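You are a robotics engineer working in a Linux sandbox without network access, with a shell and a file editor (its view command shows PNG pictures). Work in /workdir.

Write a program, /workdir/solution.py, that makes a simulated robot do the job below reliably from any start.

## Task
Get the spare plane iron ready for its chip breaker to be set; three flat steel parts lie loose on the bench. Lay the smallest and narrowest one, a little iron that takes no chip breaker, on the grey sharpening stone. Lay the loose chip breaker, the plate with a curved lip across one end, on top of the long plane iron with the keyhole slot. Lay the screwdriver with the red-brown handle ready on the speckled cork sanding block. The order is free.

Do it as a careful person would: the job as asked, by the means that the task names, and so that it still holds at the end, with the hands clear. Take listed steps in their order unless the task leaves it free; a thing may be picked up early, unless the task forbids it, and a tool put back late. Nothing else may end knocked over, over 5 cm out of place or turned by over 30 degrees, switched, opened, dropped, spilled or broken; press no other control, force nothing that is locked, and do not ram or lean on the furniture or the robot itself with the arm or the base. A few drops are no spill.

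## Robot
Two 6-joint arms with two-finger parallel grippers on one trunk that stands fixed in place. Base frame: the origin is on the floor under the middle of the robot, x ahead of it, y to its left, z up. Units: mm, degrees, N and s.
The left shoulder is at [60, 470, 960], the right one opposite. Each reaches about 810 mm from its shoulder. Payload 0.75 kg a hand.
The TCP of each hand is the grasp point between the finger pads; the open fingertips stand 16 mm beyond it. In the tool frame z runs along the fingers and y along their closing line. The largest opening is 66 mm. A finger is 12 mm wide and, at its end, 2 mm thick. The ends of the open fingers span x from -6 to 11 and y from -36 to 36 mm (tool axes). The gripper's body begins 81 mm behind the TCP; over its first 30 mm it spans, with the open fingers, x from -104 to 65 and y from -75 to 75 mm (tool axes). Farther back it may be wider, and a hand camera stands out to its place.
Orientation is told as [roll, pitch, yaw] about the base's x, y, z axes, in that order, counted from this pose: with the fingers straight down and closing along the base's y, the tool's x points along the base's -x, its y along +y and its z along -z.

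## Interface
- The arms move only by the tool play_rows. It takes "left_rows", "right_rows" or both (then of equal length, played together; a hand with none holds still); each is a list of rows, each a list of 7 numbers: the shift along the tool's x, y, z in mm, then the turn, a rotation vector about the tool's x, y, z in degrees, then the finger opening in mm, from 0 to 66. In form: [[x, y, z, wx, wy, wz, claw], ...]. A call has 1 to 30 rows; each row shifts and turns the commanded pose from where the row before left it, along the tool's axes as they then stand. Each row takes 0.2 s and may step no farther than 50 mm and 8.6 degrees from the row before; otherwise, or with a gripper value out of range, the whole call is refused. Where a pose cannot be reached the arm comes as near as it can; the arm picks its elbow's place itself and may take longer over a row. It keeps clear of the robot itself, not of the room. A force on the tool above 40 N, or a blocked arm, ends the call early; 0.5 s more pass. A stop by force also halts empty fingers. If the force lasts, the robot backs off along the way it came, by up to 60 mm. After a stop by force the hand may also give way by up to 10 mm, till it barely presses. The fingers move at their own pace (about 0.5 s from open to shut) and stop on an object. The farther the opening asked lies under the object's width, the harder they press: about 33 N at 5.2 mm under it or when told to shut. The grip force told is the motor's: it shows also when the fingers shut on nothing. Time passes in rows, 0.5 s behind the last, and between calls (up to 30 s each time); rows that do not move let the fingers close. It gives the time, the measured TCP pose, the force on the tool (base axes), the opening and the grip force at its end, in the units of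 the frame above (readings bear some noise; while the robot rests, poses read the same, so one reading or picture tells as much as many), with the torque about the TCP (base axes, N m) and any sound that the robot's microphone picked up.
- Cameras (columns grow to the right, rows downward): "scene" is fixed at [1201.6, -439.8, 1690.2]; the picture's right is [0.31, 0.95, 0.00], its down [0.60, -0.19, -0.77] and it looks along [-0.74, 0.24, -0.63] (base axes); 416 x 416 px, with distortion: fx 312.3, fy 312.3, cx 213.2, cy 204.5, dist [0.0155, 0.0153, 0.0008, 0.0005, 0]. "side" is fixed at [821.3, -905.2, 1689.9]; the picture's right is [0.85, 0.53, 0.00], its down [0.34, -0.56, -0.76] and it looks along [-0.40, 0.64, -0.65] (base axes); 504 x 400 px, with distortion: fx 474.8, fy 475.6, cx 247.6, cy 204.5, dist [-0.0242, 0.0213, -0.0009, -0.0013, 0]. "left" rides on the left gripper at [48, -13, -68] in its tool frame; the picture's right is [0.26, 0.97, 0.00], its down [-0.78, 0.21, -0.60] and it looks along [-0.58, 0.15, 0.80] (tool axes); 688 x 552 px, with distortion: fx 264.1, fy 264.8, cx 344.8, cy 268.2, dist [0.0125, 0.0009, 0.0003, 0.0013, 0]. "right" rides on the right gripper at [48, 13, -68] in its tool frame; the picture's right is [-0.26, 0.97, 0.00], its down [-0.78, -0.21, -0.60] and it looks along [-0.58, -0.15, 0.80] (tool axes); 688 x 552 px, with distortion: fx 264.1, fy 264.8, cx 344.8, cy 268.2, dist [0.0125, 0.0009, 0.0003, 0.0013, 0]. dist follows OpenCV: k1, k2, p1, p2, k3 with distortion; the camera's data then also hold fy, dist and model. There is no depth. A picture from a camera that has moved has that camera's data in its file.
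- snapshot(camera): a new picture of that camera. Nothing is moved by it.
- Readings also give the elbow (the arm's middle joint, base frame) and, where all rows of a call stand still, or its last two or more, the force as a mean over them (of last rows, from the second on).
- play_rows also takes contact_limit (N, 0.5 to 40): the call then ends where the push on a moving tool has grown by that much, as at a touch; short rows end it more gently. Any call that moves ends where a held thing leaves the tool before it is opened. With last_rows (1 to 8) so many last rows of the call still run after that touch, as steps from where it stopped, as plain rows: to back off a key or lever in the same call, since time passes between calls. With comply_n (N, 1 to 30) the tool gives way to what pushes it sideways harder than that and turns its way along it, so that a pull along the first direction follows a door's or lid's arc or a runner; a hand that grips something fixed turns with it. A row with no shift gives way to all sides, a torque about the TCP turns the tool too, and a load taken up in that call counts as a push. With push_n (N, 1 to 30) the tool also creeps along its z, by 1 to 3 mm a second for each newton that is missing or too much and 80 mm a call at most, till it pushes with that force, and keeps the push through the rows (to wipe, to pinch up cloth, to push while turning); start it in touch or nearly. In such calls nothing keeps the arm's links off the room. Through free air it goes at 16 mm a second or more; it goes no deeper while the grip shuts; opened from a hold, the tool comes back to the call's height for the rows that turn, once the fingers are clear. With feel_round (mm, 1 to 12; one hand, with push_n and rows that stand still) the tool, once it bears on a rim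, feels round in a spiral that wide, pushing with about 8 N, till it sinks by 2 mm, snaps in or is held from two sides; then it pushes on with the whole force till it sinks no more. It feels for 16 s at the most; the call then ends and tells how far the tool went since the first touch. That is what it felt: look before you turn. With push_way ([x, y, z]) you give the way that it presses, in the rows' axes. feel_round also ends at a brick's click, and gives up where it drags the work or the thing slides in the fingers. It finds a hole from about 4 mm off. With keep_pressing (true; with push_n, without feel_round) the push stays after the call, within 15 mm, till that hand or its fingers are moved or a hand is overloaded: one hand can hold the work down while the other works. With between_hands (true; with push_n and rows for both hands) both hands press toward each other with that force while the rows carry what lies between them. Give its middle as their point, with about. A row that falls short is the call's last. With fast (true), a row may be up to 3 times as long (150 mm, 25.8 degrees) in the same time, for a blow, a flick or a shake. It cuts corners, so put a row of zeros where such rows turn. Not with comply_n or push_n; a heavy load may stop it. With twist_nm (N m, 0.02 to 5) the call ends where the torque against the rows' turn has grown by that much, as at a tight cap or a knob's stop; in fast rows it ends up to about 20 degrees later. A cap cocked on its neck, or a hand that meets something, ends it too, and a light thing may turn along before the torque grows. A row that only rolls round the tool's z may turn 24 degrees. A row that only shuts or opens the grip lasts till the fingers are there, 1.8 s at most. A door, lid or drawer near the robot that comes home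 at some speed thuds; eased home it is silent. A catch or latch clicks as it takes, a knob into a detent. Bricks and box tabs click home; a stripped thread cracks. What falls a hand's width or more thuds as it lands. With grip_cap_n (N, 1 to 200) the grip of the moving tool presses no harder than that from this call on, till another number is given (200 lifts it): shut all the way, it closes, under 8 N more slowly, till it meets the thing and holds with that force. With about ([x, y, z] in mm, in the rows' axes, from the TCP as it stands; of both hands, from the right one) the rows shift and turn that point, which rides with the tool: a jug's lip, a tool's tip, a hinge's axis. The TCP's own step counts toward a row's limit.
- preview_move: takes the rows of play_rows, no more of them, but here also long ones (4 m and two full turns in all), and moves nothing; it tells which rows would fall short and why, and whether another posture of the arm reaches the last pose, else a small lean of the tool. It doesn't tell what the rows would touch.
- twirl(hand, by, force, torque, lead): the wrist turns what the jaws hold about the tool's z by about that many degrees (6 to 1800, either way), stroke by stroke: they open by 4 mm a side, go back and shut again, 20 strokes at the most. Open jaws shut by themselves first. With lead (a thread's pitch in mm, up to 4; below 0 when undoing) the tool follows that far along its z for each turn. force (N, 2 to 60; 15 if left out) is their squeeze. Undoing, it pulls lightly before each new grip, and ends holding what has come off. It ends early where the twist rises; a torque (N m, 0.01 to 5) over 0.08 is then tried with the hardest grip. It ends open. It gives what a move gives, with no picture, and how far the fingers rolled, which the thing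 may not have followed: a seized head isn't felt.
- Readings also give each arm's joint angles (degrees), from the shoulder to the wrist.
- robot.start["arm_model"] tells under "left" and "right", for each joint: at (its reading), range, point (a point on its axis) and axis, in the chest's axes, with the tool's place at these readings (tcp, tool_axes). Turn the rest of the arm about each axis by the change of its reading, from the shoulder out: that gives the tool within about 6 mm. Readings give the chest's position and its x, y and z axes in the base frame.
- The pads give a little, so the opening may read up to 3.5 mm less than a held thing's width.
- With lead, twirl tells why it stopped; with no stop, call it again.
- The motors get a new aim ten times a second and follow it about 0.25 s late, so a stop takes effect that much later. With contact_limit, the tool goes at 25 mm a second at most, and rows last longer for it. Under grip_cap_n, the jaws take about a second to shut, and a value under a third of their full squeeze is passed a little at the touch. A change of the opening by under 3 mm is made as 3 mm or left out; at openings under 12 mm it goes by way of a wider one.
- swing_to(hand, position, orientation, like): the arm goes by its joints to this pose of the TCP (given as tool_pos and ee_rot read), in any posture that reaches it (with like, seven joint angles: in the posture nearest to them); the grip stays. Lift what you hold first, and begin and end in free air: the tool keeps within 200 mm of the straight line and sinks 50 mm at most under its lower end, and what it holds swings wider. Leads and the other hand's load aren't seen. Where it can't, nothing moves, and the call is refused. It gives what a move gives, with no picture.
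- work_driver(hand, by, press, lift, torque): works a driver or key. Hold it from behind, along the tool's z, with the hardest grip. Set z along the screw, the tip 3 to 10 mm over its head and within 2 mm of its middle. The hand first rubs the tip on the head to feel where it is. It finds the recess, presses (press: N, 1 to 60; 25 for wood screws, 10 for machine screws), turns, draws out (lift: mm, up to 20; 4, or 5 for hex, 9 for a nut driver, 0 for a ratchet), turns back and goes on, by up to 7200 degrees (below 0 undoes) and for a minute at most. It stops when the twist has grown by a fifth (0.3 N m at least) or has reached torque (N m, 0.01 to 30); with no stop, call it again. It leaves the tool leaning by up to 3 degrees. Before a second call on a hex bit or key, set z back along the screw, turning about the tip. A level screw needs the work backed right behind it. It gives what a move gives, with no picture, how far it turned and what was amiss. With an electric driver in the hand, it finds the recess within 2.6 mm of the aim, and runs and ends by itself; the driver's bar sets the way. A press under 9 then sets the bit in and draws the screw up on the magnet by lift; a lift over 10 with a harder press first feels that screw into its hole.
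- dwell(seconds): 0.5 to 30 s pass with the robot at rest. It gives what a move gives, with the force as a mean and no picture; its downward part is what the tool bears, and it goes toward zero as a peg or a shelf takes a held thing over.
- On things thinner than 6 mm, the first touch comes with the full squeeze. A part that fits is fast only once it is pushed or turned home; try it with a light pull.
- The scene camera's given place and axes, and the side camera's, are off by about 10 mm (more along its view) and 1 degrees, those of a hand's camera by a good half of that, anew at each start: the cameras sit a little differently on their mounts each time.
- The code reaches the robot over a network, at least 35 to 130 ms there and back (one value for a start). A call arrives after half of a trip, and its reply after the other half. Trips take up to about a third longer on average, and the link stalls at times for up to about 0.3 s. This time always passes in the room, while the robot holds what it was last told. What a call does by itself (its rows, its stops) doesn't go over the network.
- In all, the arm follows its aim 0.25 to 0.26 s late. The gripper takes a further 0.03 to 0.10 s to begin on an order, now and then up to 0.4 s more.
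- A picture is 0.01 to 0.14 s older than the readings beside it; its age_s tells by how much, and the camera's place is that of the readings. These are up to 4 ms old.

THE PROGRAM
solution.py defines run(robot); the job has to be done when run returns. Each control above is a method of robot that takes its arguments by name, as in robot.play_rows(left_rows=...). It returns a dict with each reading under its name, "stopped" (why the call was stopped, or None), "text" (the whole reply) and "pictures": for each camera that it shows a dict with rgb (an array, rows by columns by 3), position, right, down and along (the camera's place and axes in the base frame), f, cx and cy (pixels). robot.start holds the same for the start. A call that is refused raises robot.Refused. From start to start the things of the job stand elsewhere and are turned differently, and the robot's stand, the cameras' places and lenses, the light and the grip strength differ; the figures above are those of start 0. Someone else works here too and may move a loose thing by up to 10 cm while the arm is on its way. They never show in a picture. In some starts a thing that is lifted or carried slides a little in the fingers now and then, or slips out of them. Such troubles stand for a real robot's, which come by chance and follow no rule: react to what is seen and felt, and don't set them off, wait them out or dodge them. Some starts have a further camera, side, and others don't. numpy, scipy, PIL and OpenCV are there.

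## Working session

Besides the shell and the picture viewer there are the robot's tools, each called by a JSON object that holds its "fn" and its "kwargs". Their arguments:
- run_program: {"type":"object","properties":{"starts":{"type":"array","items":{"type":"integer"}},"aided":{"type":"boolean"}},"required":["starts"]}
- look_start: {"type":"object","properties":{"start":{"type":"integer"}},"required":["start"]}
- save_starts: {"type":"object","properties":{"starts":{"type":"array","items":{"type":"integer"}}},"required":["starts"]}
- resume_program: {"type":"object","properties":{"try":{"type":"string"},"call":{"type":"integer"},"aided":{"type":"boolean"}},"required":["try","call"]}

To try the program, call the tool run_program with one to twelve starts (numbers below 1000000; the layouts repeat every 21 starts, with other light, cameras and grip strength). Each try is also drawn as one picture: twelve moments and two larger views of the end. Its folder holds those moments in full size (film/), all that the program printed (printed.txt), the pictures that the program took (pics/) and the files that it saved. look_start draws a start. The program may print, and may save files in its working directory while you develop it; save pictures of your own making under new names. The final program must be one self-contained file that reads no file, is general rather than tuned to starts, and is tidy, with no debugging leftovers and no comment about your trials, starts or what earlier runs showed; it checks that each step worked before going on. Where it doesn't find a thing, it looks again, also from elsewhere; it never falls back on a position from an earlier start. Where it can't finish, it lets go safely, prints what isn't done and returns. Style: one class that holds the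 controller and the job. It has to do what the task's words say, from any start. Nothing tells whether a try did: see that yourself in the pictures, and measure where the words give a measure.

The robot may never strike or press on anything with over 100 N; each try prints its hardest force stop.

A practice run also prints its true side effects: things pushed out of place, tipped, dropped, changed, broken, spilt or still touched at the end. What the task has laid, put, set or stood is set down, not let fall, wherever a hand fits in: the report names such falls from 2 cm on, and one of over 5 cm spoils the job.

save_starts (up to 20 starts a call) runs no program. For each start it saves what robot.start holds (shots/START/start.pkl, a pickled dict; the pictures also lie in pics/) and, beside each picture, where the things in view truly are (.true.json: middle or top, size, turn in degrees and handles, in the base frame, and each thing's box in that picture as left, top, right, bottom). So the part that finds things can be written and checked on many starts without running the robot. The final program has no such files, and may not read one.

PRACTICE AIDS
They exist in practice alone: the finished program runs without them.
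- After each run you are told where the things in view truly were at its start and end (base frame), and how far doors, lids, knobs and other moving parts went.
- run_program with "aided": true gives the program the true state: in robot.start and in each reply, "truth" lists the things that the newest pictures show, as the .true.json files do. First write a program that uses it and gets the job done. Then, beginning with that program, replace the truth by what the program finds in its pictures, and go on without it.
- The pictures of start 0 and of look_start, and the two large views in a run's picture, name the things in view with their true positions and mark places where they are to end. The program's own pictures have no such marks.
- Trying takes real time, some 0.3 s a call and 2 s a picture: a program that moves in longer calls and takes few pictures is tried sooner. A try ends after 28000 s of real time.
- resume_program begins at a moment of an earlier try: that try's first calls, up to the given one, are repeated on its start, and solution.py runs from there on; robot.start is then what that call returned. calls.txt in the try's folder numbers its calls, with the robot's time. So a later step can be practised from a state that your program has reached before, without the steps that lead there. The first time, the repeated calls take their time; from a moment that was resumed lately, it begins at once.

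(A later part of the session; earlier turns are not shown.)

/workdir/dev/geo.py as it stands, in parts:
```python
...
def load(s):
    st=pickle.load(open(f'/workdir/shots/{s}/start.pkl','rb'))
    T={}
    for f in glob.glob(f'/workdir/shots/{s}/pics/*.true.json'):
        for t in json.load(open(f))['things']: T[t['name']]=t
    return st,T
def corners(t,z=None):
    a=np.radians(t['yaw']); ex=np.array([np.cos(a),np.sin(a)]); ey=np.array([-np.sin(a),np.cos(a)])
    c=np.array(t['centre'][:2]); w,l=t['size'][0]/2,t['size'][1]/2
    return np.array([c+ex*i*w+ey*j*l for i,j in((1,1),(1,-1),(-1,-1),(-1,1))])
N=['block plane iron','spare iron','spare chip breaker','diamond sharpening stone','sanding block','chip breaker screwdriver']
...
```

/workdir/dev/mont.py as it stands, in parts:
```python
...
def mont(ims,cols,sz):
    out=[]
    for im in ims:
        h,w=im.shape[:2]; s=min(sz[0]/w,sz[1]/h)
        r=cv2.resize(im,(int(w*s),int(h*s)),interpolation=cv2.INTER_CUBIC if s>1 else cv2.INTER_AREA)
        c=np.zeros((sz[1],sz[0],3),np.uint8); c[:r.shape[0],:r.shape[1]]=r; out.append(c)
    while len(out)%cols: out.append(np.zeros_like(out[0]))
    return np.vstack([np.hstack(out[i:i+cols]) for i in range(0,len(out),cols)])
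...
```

View /workdir/tmp/m1.png

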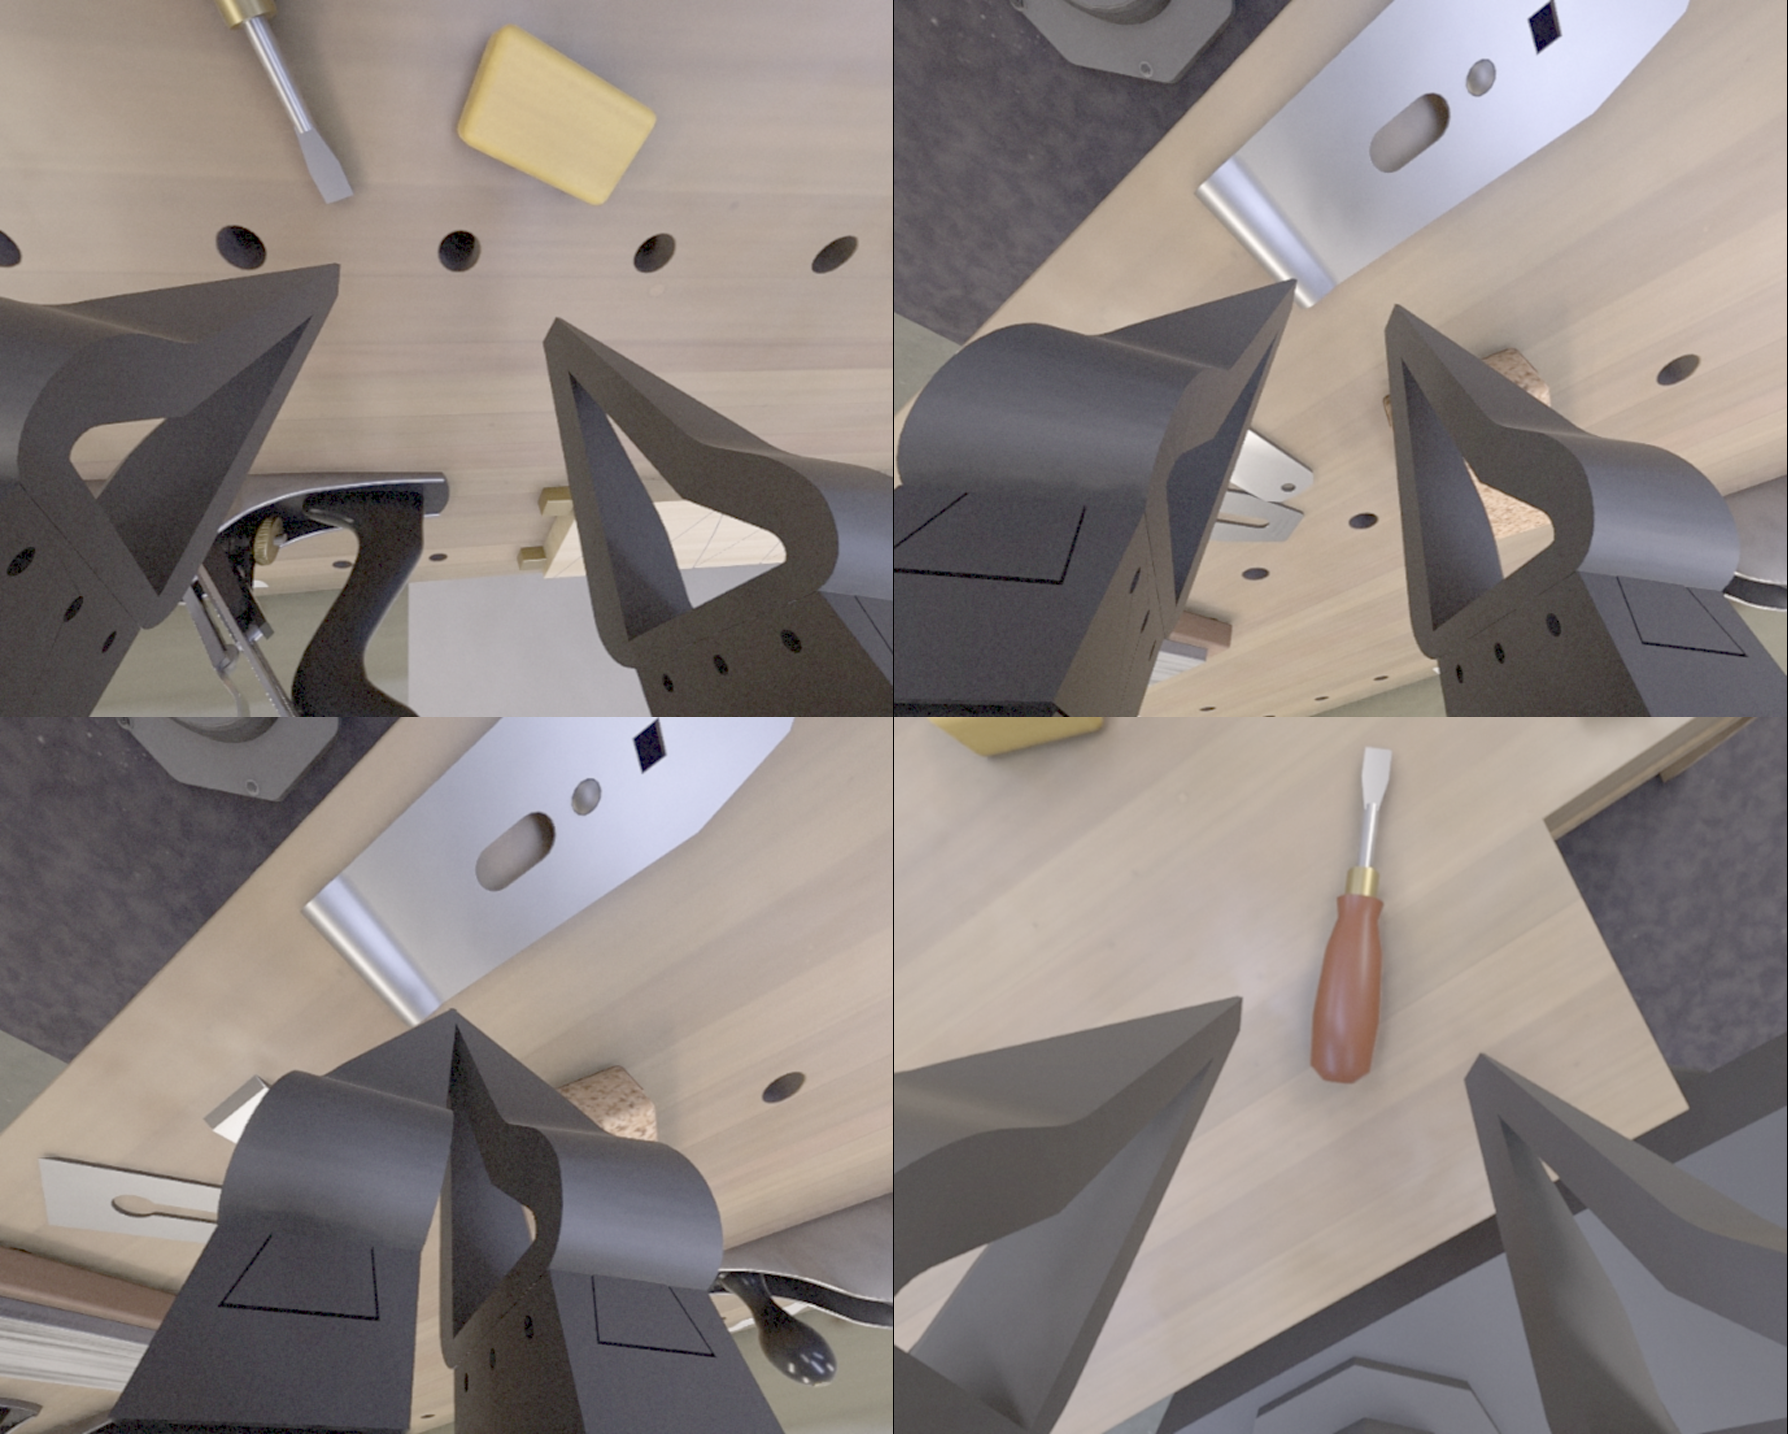

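View /workdir/tmp/m2.png

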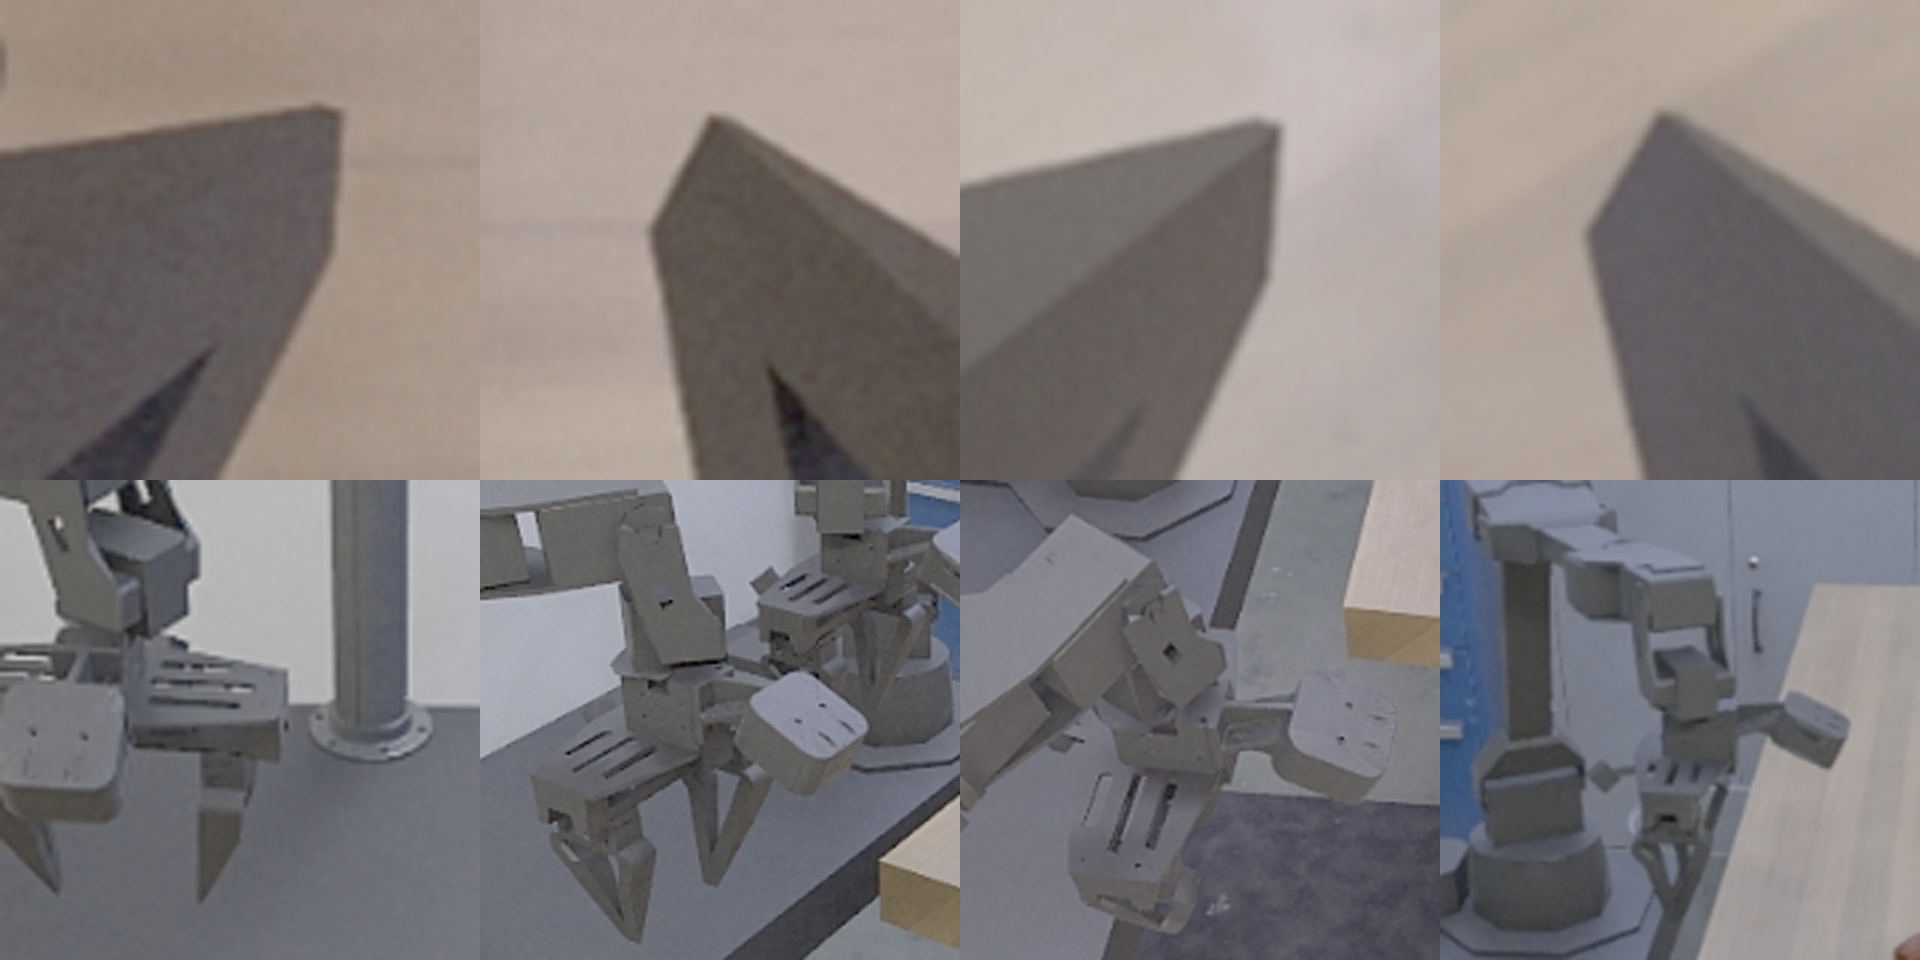

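```bash
cd /workdir; ls; ls dev runs; cat dev/kin.py; cat dev/geo.py; cat dev/exp_head.py; cat dev/mont.py dev/pm.py
```

```text
dev
pics
runs
shots
solution.py
start0
tmp
dev:
exp_head.py
geo.py
kin.py
mont.py
mounts.py
orth.py
pm.py
summ.py

runs:
003_start1
004_start1
005_start1
006_start5
import numpy as np
from scipy.spatial.transform import Rotation as Ro
R0=np.diag([-1,1,-1.])
def rot(e): return Ro.from_euler('xyz',e,degrees=True).as_matrix()@R0
def eul(R): return Ro.from_matrix(R@R0).as_euler('xyz',degrees=True)
def Rz(a): c,s=np.cos(np.radians(a)),np.sin(np.radians(a)); return np.array([[c,-s,0],[s,c,0],[0,0,1]])
def Ry(a): c,s=np.cos(np.radians(a)),np.sin(np.radians(a)); return np.array([[c,0,s],[0,1,0],[-s,0,c]])
def Rx(a): c,s=np.cos(np.radians(a)),np.sin(np.radians(a)); return np.array([[1,0,0],[0,c,-s],[0,s,c]])
L1,L2,L3,OFF=305.85,300.,199.74,11.227
SG={'left':np.array([-1,1,1,-1,1,-1.]),'right':np.ones(6)}
SH={'left':np.array([60,470,960.]),'right':np.array([60,-470,960.])}
def q_of(r,h): return np.delete(np.array(r[h+'_joint angles']),2)*SG[h]
def fk(h,q,full=False):
    A=Rz(q[0]); e=SH[h]+A@Ry(q[1]+OFF)@[0,0,L1]; B=A@Ry(q[1]+q[2]); w=e+B@[0,0,L2]
    C=B@Rz(q[3])@Ry(q[4]); R=C@Rz(q[5]); p=w+R[:,2]*L3
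    if full:
        ax=np.array([[0,0,1],A[:,1],A[:,1],B[:,2],C[:,1],C[:,2]]); pt=np.array([SH[h],SH[h],e,w,w,w])
        return p,R,np.vstack([np.cross(ax,p-pt).T,ax.T])
    return p,R
def ik(h,p,R):
    w=p-R[:,2]*L3-SH[h]; a=np.degrees(np.arctan2(w[1],w[0])); r=np.hypot(w[0],w[1]); d=np.linalg.norm(w)
    c=(d*d-L1*L1-L2*L2)/(2*L1*L2)
    if c>1: return None
    b=np.arccos(c); u=np.degrees(np.arctan2(r,w[2])-np.arctan2(L2*np.sin(b),L1+L2*c)); b=np.degrees(b)
    M=(Rz(a)@Ry(u+b)).T@R
    return np.array([a,u-OFF,b+OFF,np.degrees(np.arctan2(M[1,2],M[0,2])),np.degrees(np.arccos(M[2,2])),np.degrees(np.arctan2(M[2,1],-M[2,0]))])
import pickle,json,glob,cv2,numpy as np
def project(pic,P):
    P=np.asarray(P,float); d=P-np.asarray(pic['position'])
    x=d@np.asarray(pic['right']); y=d@np.asarray(pic['down']); z=d@np.asarray(pic['along'])
    z=np.where(z>1e-6,z,np.nan)
    x=x/z;y=y/z
    k1,k2,p1,p2,k3=pic.get('dist',[0]*5)
    r2=x*x+y*y; g=1+k1*r2+k2*r2*r2+k3*r2**3
    xd=x*g+2*p1*x*y+p2*(r2+2*x*x); yd=y*g+p1*(r2+2*y*y)+2*p2*x*y
    return np.stack([pic['cx']+pic['f']*xd,pic['cy']+pic.get('fy',pic['f'])*yd],-1)
def ortho(pic,x0,x1,y0,y1,z=880,res=1.0):
    # rows: x descending ; cols: y descending  (as seen from above by the robot)
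    xs=np.arange(x1,x0,-res); ys=np.arange(y1,y0,-res)
    X,Y=np.meshgrid(xs,ys,indexing='ij')
    uv=np.nan_to_num(project(pic,np.stack([X,Y,np.full_like(X,z)],-1)),nan=-10).astype(np.float32)
    return cv2.remap(pic['rgb'],uv[...,0],uv[...,1],cv2.INTER_CUBIC)
def load(s):
    st=pickle.load(open(f'/workdir/shots/{s}/start.pkl','rb'))
    T={}
    for f in glob.glob(f'/workdir/shots/{s}/pics/*.true.json'):
        for t in json.load(open(f))['things']: T[t['name']]=t
    return st,T
def corners(t,z=None):
    a=np.radians(t['yaw']); ex=np.array([np.cos(a),np.sin(a)]); ey=np.array([-np.sin(a),np.cos(a)])
    c=np.array(t['centre'][:2]); w,l=t['size'][0]/2,t['size'][1]/2
    return np.array([c+ex*i*w+ey*j*l for i,j in((1,1),(1,-1),(-1,-1),(-1,1))])
N=['block plane iron','spare iron','spare chip breaker','diamond sharpening stone','sanding block','chip breaker screwdriver']
def snaps(run):
    d=glob.glob(f'/workdir/runs/{run}*/')[0]
    return [(e[1],e[2],e[3]) for e in pickle.load(open(d+'log.pkl','rb')) if e[0]=='snap']
def local(pic,R,c,L,W,res=.2,grid=True):
    us=np.arange(-L/2,L/2,res); vs=np.arange(W/2,-W/2,-res)
    V,U=np.meshgrid(vs,us,indexing='ij')
    uv=np.nan_to_num(project(pic,c+U[...,None]*R[:,0]+V[...,None]*R[:,1]),nan=-10).astype(np.float32)
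    im=cv2.remap(pic['rgb'],uv[...,0],uv[...,1],cv2.INTER_CUBIC)[:,:,::-1].copy()
    if grid:
        for u in range(-int(L/2)//10*10+10,int(L/2),10):
            for v in range(-int(W/2)//10*10+10,int(W/2),10):
                cv2.circle(im,(int(round((u+L/2)/res)),int(round((W/2-v)/res))),2 if u and v else 3,(0,255,0) if u and v else (0,0,255),-1)
    return im
import pickle, time, sys, re
np.set_printoptions(precision=2,suppress=True,linewidth=200)
class X:
    def __init__(s,robot): s.robot=robot; s.log=[]; s.cmd={}; s.h='right'; s.r=robot.start; s.claw=66
    def show(s,tag,r):
        h=s.h; s.r=r; cmd=s.cmd[h]
        q=q_of(r,h); qc=ik(h,*cmd)
        ex=[l for l in r['text'].split('\n') if not re.match(r'(left|right)_|chest|time|left joints|right joints',l)]
        print(tag,'t',r['time'],'dp',np.array(r[h+'_tool_pos'])-cmd[0],'cmd-q',None if qc is None else qc-q,'F',r[h+'_ft_force'],r[h+'_ft_torque'],r[h+'_gripper_width'],r['stopped'] or '',ex or '')
        s.log.append((tag,h,cmd,{k:v for k,v in r.items() if k!='pictures'}))
    def swing(s,p,R,tag='swing'):
        s.cmd[s.h]=(np.array(p,float),R)
        s.show(tag,s.robot.swing_to(hand=s.h,position=[float(x) for x in p],orientation=eul(R).tolist()))
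    def go(s,p,R,tag='go',claw=None,step=30,still=0,**kw):
        h=s.h; cmd=s.cmd[h]; p=np.array(p,float)
        if claw is not None: s.claw=claw
        claw=s.claw
        rv=Ro.from_matrix(cmd[1].T@R).as_rotvec()
        n=int(max(1,np.ceil(np.linalg.norm(p-cmd[0])/step),np.ceil(np.degrees(np.linalg.norm(rv))/8)))
        rows=[];Rc=cmd[1]
        for i in range(n):
            rows.append([*(Rc.T@(p-cmd[0])/n),*np.degrees(rv/n),claw]); Rc=Rc@Ro.from_rotvec(rv/n).as_matrix()
        rows+=[[0]*6+[claw]]*still
        r=s.robot.play_rows(**{h+'_rows':[[float(x) for x in a] for a in rows]},**kw)
        s.cmd[h]=(p,R); s.show(tag,r)
    def dwell(s,t=.5): s.show('dwell',s.robot.dwell(seconds=t))
    def snap(s,c=None):
        r=s.robot.snapshot(camera=c or s.h); s.log.append(('snap',c or s.h,r['pictures'][c or s.h],{k:v for k,v in s.r.items() if k!='pictures'})); s.truth=r.get('truth')
    def done(s): pickle.dump(s.log,open('log.pkl','wb'))
import pickle,sys,cv2,numpy as np
def mont(ims,cols,sz):
    out=[]
    for im in ims:
        h,w=im.shape[:2]; s=min(sz[0]/w,sz[1]/h)
        r=cv2.resize(im,(int(w*s),int(h*s)),interpolation=cv2.INTER_CUBIC if s>1 else cv2.INTER_AREA)
        c=np.zeros((sz[1],sz[0],3),np.uint8); c[:r.shape[0],:r.shape[1]]=r; out.append(c)
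    while len(out)%cols: out.append(np.zeros_like(out[0]))
    return np.vstack([np.hstack(out[i:i+cols]) for i in range(0,len(out),cols)])
if __name__=='__main__':
    cam=sys.argv[1]; ss=[int(a) for a in sys.argv[3:]]
    ims=[]
    for s in ss:
        st=pickle.load(open(f'shots/{s}/start.pkl','rb'))
        im=st['pictures'][cam]['rgb'][:,:,::-1].copy()
        cv2.putText(im,str(s),(5,20),0,0.7,(0,255,255),2); ims.append(im)
    h,w=ims[0].shape[:2]
    cv2.imwrite(sys.argv[2],mont(ims,4 if cam=='scene' else 3,(w,h)))
import sys,glob; sys.path.insert(0,'/workdir/dev')
from mont import *
d=sorted(glob.glob('/workdir/runs/*/'))[-1] if sys.argv[1]=='last' else glob.glob(f'/workdir/runs/{sys.argv[1]}*/')[0]
f=[x for x in sorted(glob.glob(d+'pics/*.png')) if '/000_' not in x]
idx=range(int(sys.argv[2]),min(len(f),int(sys.argv[3])))
cols=int(sys.argv[4]) if len(sys.argv)>4 else 3
ims=[]
for i in idx:
    im=cv2.imread(f[i]); cv2.putText(im,f'{i} '+f[i].split('/')[-1],(5,20),0,0.7,(0,255,255),2); ims.append(im)
w=1860//cols
cv2.imwrite('/workdir/tmp/m1.png',mont(ims,cols,(w,w*552//688))); print(d,len(f))
```

View /workdir/start0/pics/000_side.png

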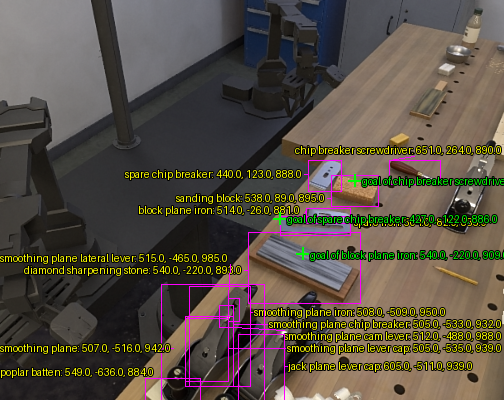

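```bash
cd /workdir; cat dev/orth.py; cat > dev/lay.py <<'E'
import sys; sys.path.insert(0,'/workdir/dev')
from geo import *; from mont import mont
ims=[]
for s in range(21):
    st,T=load(s); sc=.5
    im=np.full((250,450,3),255,np.uint8)
    f=lambda p:(int((520-p[1])*sc),int((800-p[0])*sc))
    for h,y in(('l',470),('r',-470)):
        for r,c in((585,(200,200,200)),(660,(225,225,225))): cv2.circle(im,f((60,y)),int(r*sc),c,1)
    for n,t in T.items():
        col=[(255,0,0),(0,0,0),(0,150,0),(128,128,128),(0,160,255),(0,0,200)][N.index(n)] if n in N else (220,180,220)
        if n not in N and t['centre'][2]>1000: continue
        cv2.polylines(im,[np.array([f(p) for p in corners(t)])],True,col,1,cv2.LINE_AA)
        if n in N and n!='sanding block':
            a=np.radians(t['yaw']+90); cv2.circle(im,f(np.array(t['centre'][:2])+np.array([np.cos(a),np.sin(a)])*t['size'][1]*.42),2,col,-1)
    cv2.putText(im,str(s),(5,20),0,.7,(0,0,0),2); cv2.rectangle(im,(0,0),(449,249),(0,0,0),1); ims.append(im)
cv2.imwrite('tmp/lay.png',mont(ims,4,(450,250)))
E
python dev/lay.py; python dev/pm.py 006 0 12 4
```

```text
import sys; sys.path.insert(0,'dev')
from geo import *; from mont import mont
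ims=[]
for s in map(int,sys.argv[3:]):
    st,T=load(s)
    o=ortho(st['pictures'][sys.argv[1]],280,760,-400,520,res=1.5)[:,:,::-1].copy()
    for n in N:
        if n in T:
            c=corners(T[n]); p=np.stack([(520-c[:,1])/1.5,(760-c[:,0])/1.5],-1)
            cv2.polylines(o,[np.round(p).astype(np.int32)],True,(0,255,0),1)
    cv2.putText(o,str(s),(5,20),0,0.7,(0,255,255),2); ims.append(o)
cv2.imwrite(sys.argv[2],mont(ims,3,ims[0].shape[1::-1]))
/workdir/runs/006_start5/ 12Traceback (most recent call last):
  File "/workdir/dev/lay.py", line 13, in <module>
    cv2.polylines(im,[np.array([f(p) for p in corners(t)])],True,col,1,cv2.LINE_AA)
                                              ~~~~~~~^^^
  File "/workdir/dev/geo.py", line 24, in corners
    a=np.radians(t['yaw']); ex=np.array([np.cos(a),np.sin(a)]); ey=np.array([-np.sin(a),np.cos(a)])
                 ~^^^^^^^
KeyError: 'yaw'
```

View /workdir/tmp/lay.png

```text
The path /workdir/tmp/lay.png does not exist. Please provide a valid path.
```

View /workdir/tmp/m1.png

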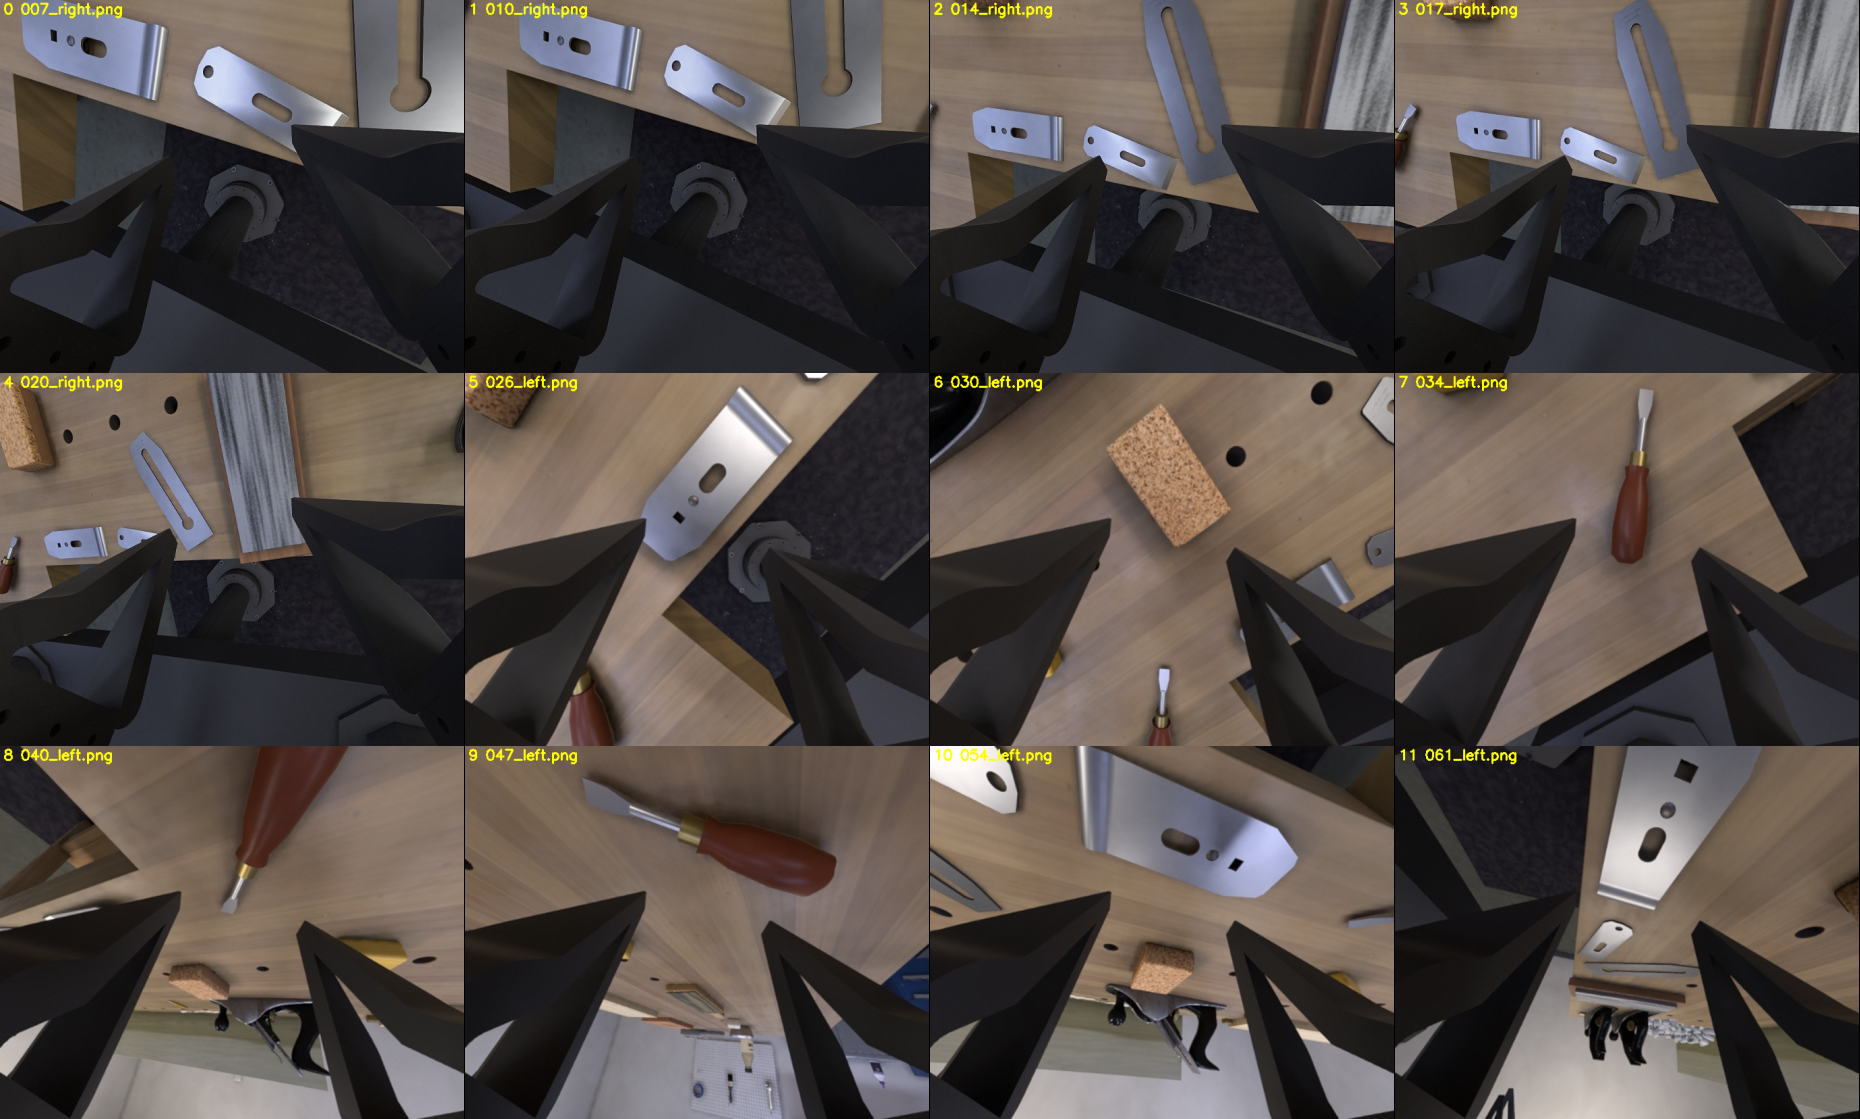

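```bash
cd /workdir; sed -i "s/if n not in N and t\['centre'\]\[2\]>1000: continue/if 'yaw' not in t or 'centre' not in t or (n not in N and t['centre'][2]>1000): continue/" dev/lay.py; python dev/lay.py; python - <<'E'
import sys; sys.path.insert(0,'dev')
from geo import *
st,T=load(0)
for n,t in T.items(): print(n,{k:v for k,v in t.items() if k not in('name','box')})
E
```

```text
block plane iron {'centre': [514.0, -26.0, 881.0], 'size': [35.0, 110.0, 3.0], 'yaw': -71.0, 'tilt': 0, 'foot_top_z': [880.0, 883.0]}
diamond sharpening stone {'centre': [540.0, -220.0, 893.0], 'size': [92.0, 235.0, 26.0], 'yaw': 90.0, 'tilt': 0, 'foot_top_z': [880.0, 906.0]}
spare chip breaker {'centre': [440.0, 123.0, 888.0], 'size': [51.0, 128.0, 5.0], 'yaw': 0.0, 'tilt': 5, 'foot_top_z': [880.0, 896.0]}
spare iron {'centre': [504.0, -82.0, 883.0], 'size': [51.0, 173.0, 2.0], 'yaw': -63.0, 'tilt': 3, 'foot_top_z': [880.0, 885.0]}
chip breaker screwdriver {'centre': [651.0, 264.0, 890.0], 'size': [32.0, 146.0, 26.0], 'yaw': 88.0, 'tilt': 4, 'foot_top_z': [872.0, 908.0]}
sanding block {'centre': [538.0, 89.0, 895.0], 'size': [110.0, 62.0, 30.0], 'yaw': -171.0, 'tilt': 0, 'foot_top_z': [880.0, 910.0]}
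spare chip breaker screw {'centre': [440.0, 142.0, 883.0], 'moves': 'turns', 'axis': [0.0, 0.09, -1.0], 'pivot': [440.0, 141.0, 887.0], 'now': 179.9, 'shut_open': [0.0, 180.0]}
smoothing plane lever cap {'centre': [505.0, -535.0, 939.0], 'size': [50.0, 113.0, 8.0], 'yaw': -8.0, 'tilt': 44, 'foot_top_z': [898.0, 981.0]}
smoothing plane chip breaker {'centre': [505.0, -533.0, 932.0], 'size': [51.0, 128.0, 5.0], 'yaw': -8.0, 'tilt': 43, 'foot_top_z': [887.0, 978.0]}
poplar batten {'centre': [549.0, -636.0, 884.0], 'size': [212.0, 40.0, 8.0], 'yaw': -7.0, 'tilt': 0, 'foot_top_z': [880.0, 888.0]}
smoothing plane iron {'centre': [508.0, -509.0, 950.0], 'size': [51.0, 188.0, 2.0], 'yaw': -8.0, 'tilt': 43, 'foot_top_z': [885.0, 1015.0]}
smoothing plane cam lever {'centre': [512.0, -488.0, 988.0], 'handles': [[513.0, -479.0, 997.0]], 'moves': 'turns', 'axis': [0.99, -0.14, 0.0], 'pivot': [510.0, -497.0, 975.0], 'now': -0.0, 'shut_open': [0.0, 95.0]}
smoothing plane {'centre': [507.0, -516.0, 942.0], 'size': [63.0, 238.0, 116.0], 'yaw': -8.0, 'tilt': 2, 'foot_top_z': [880.0, 1004.0], 'handles': [[519.0, -434.0, 941.0]]}
smoothing plane depth wheel {'centre': [510.0, -496.0, 914.0], 'handles': [[511.0, -495.0, 914.0]], 'moves': 'turns', 'axis': [-0.14, -0.99, 0.03], 'pivot': [510.0, -497.0, 914.0], 'now': 60.0, 'shut_open': [-120.0, 240.0]}
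smoothing plane lateral lever {'centre': [515.0, -465.0, 985.0], 'handles': [[517.0, -447.0, 998.0]], 'moves': 'turns', 'axis': [-0.1, -0.68, 0.73], 'pivot': [511.0, -489.0, 967.0], 'now': 0.0, 'shut_open': [-24.0, 24.0]}
jack plane lever cap {'centre': [605.0, -511.0, 939.0], 'size': [50.0, 113.0, 8.0], 'yaw': -9.0, 'tilt': 44, 'foot_top_z': [897.0, 982.0]}
```

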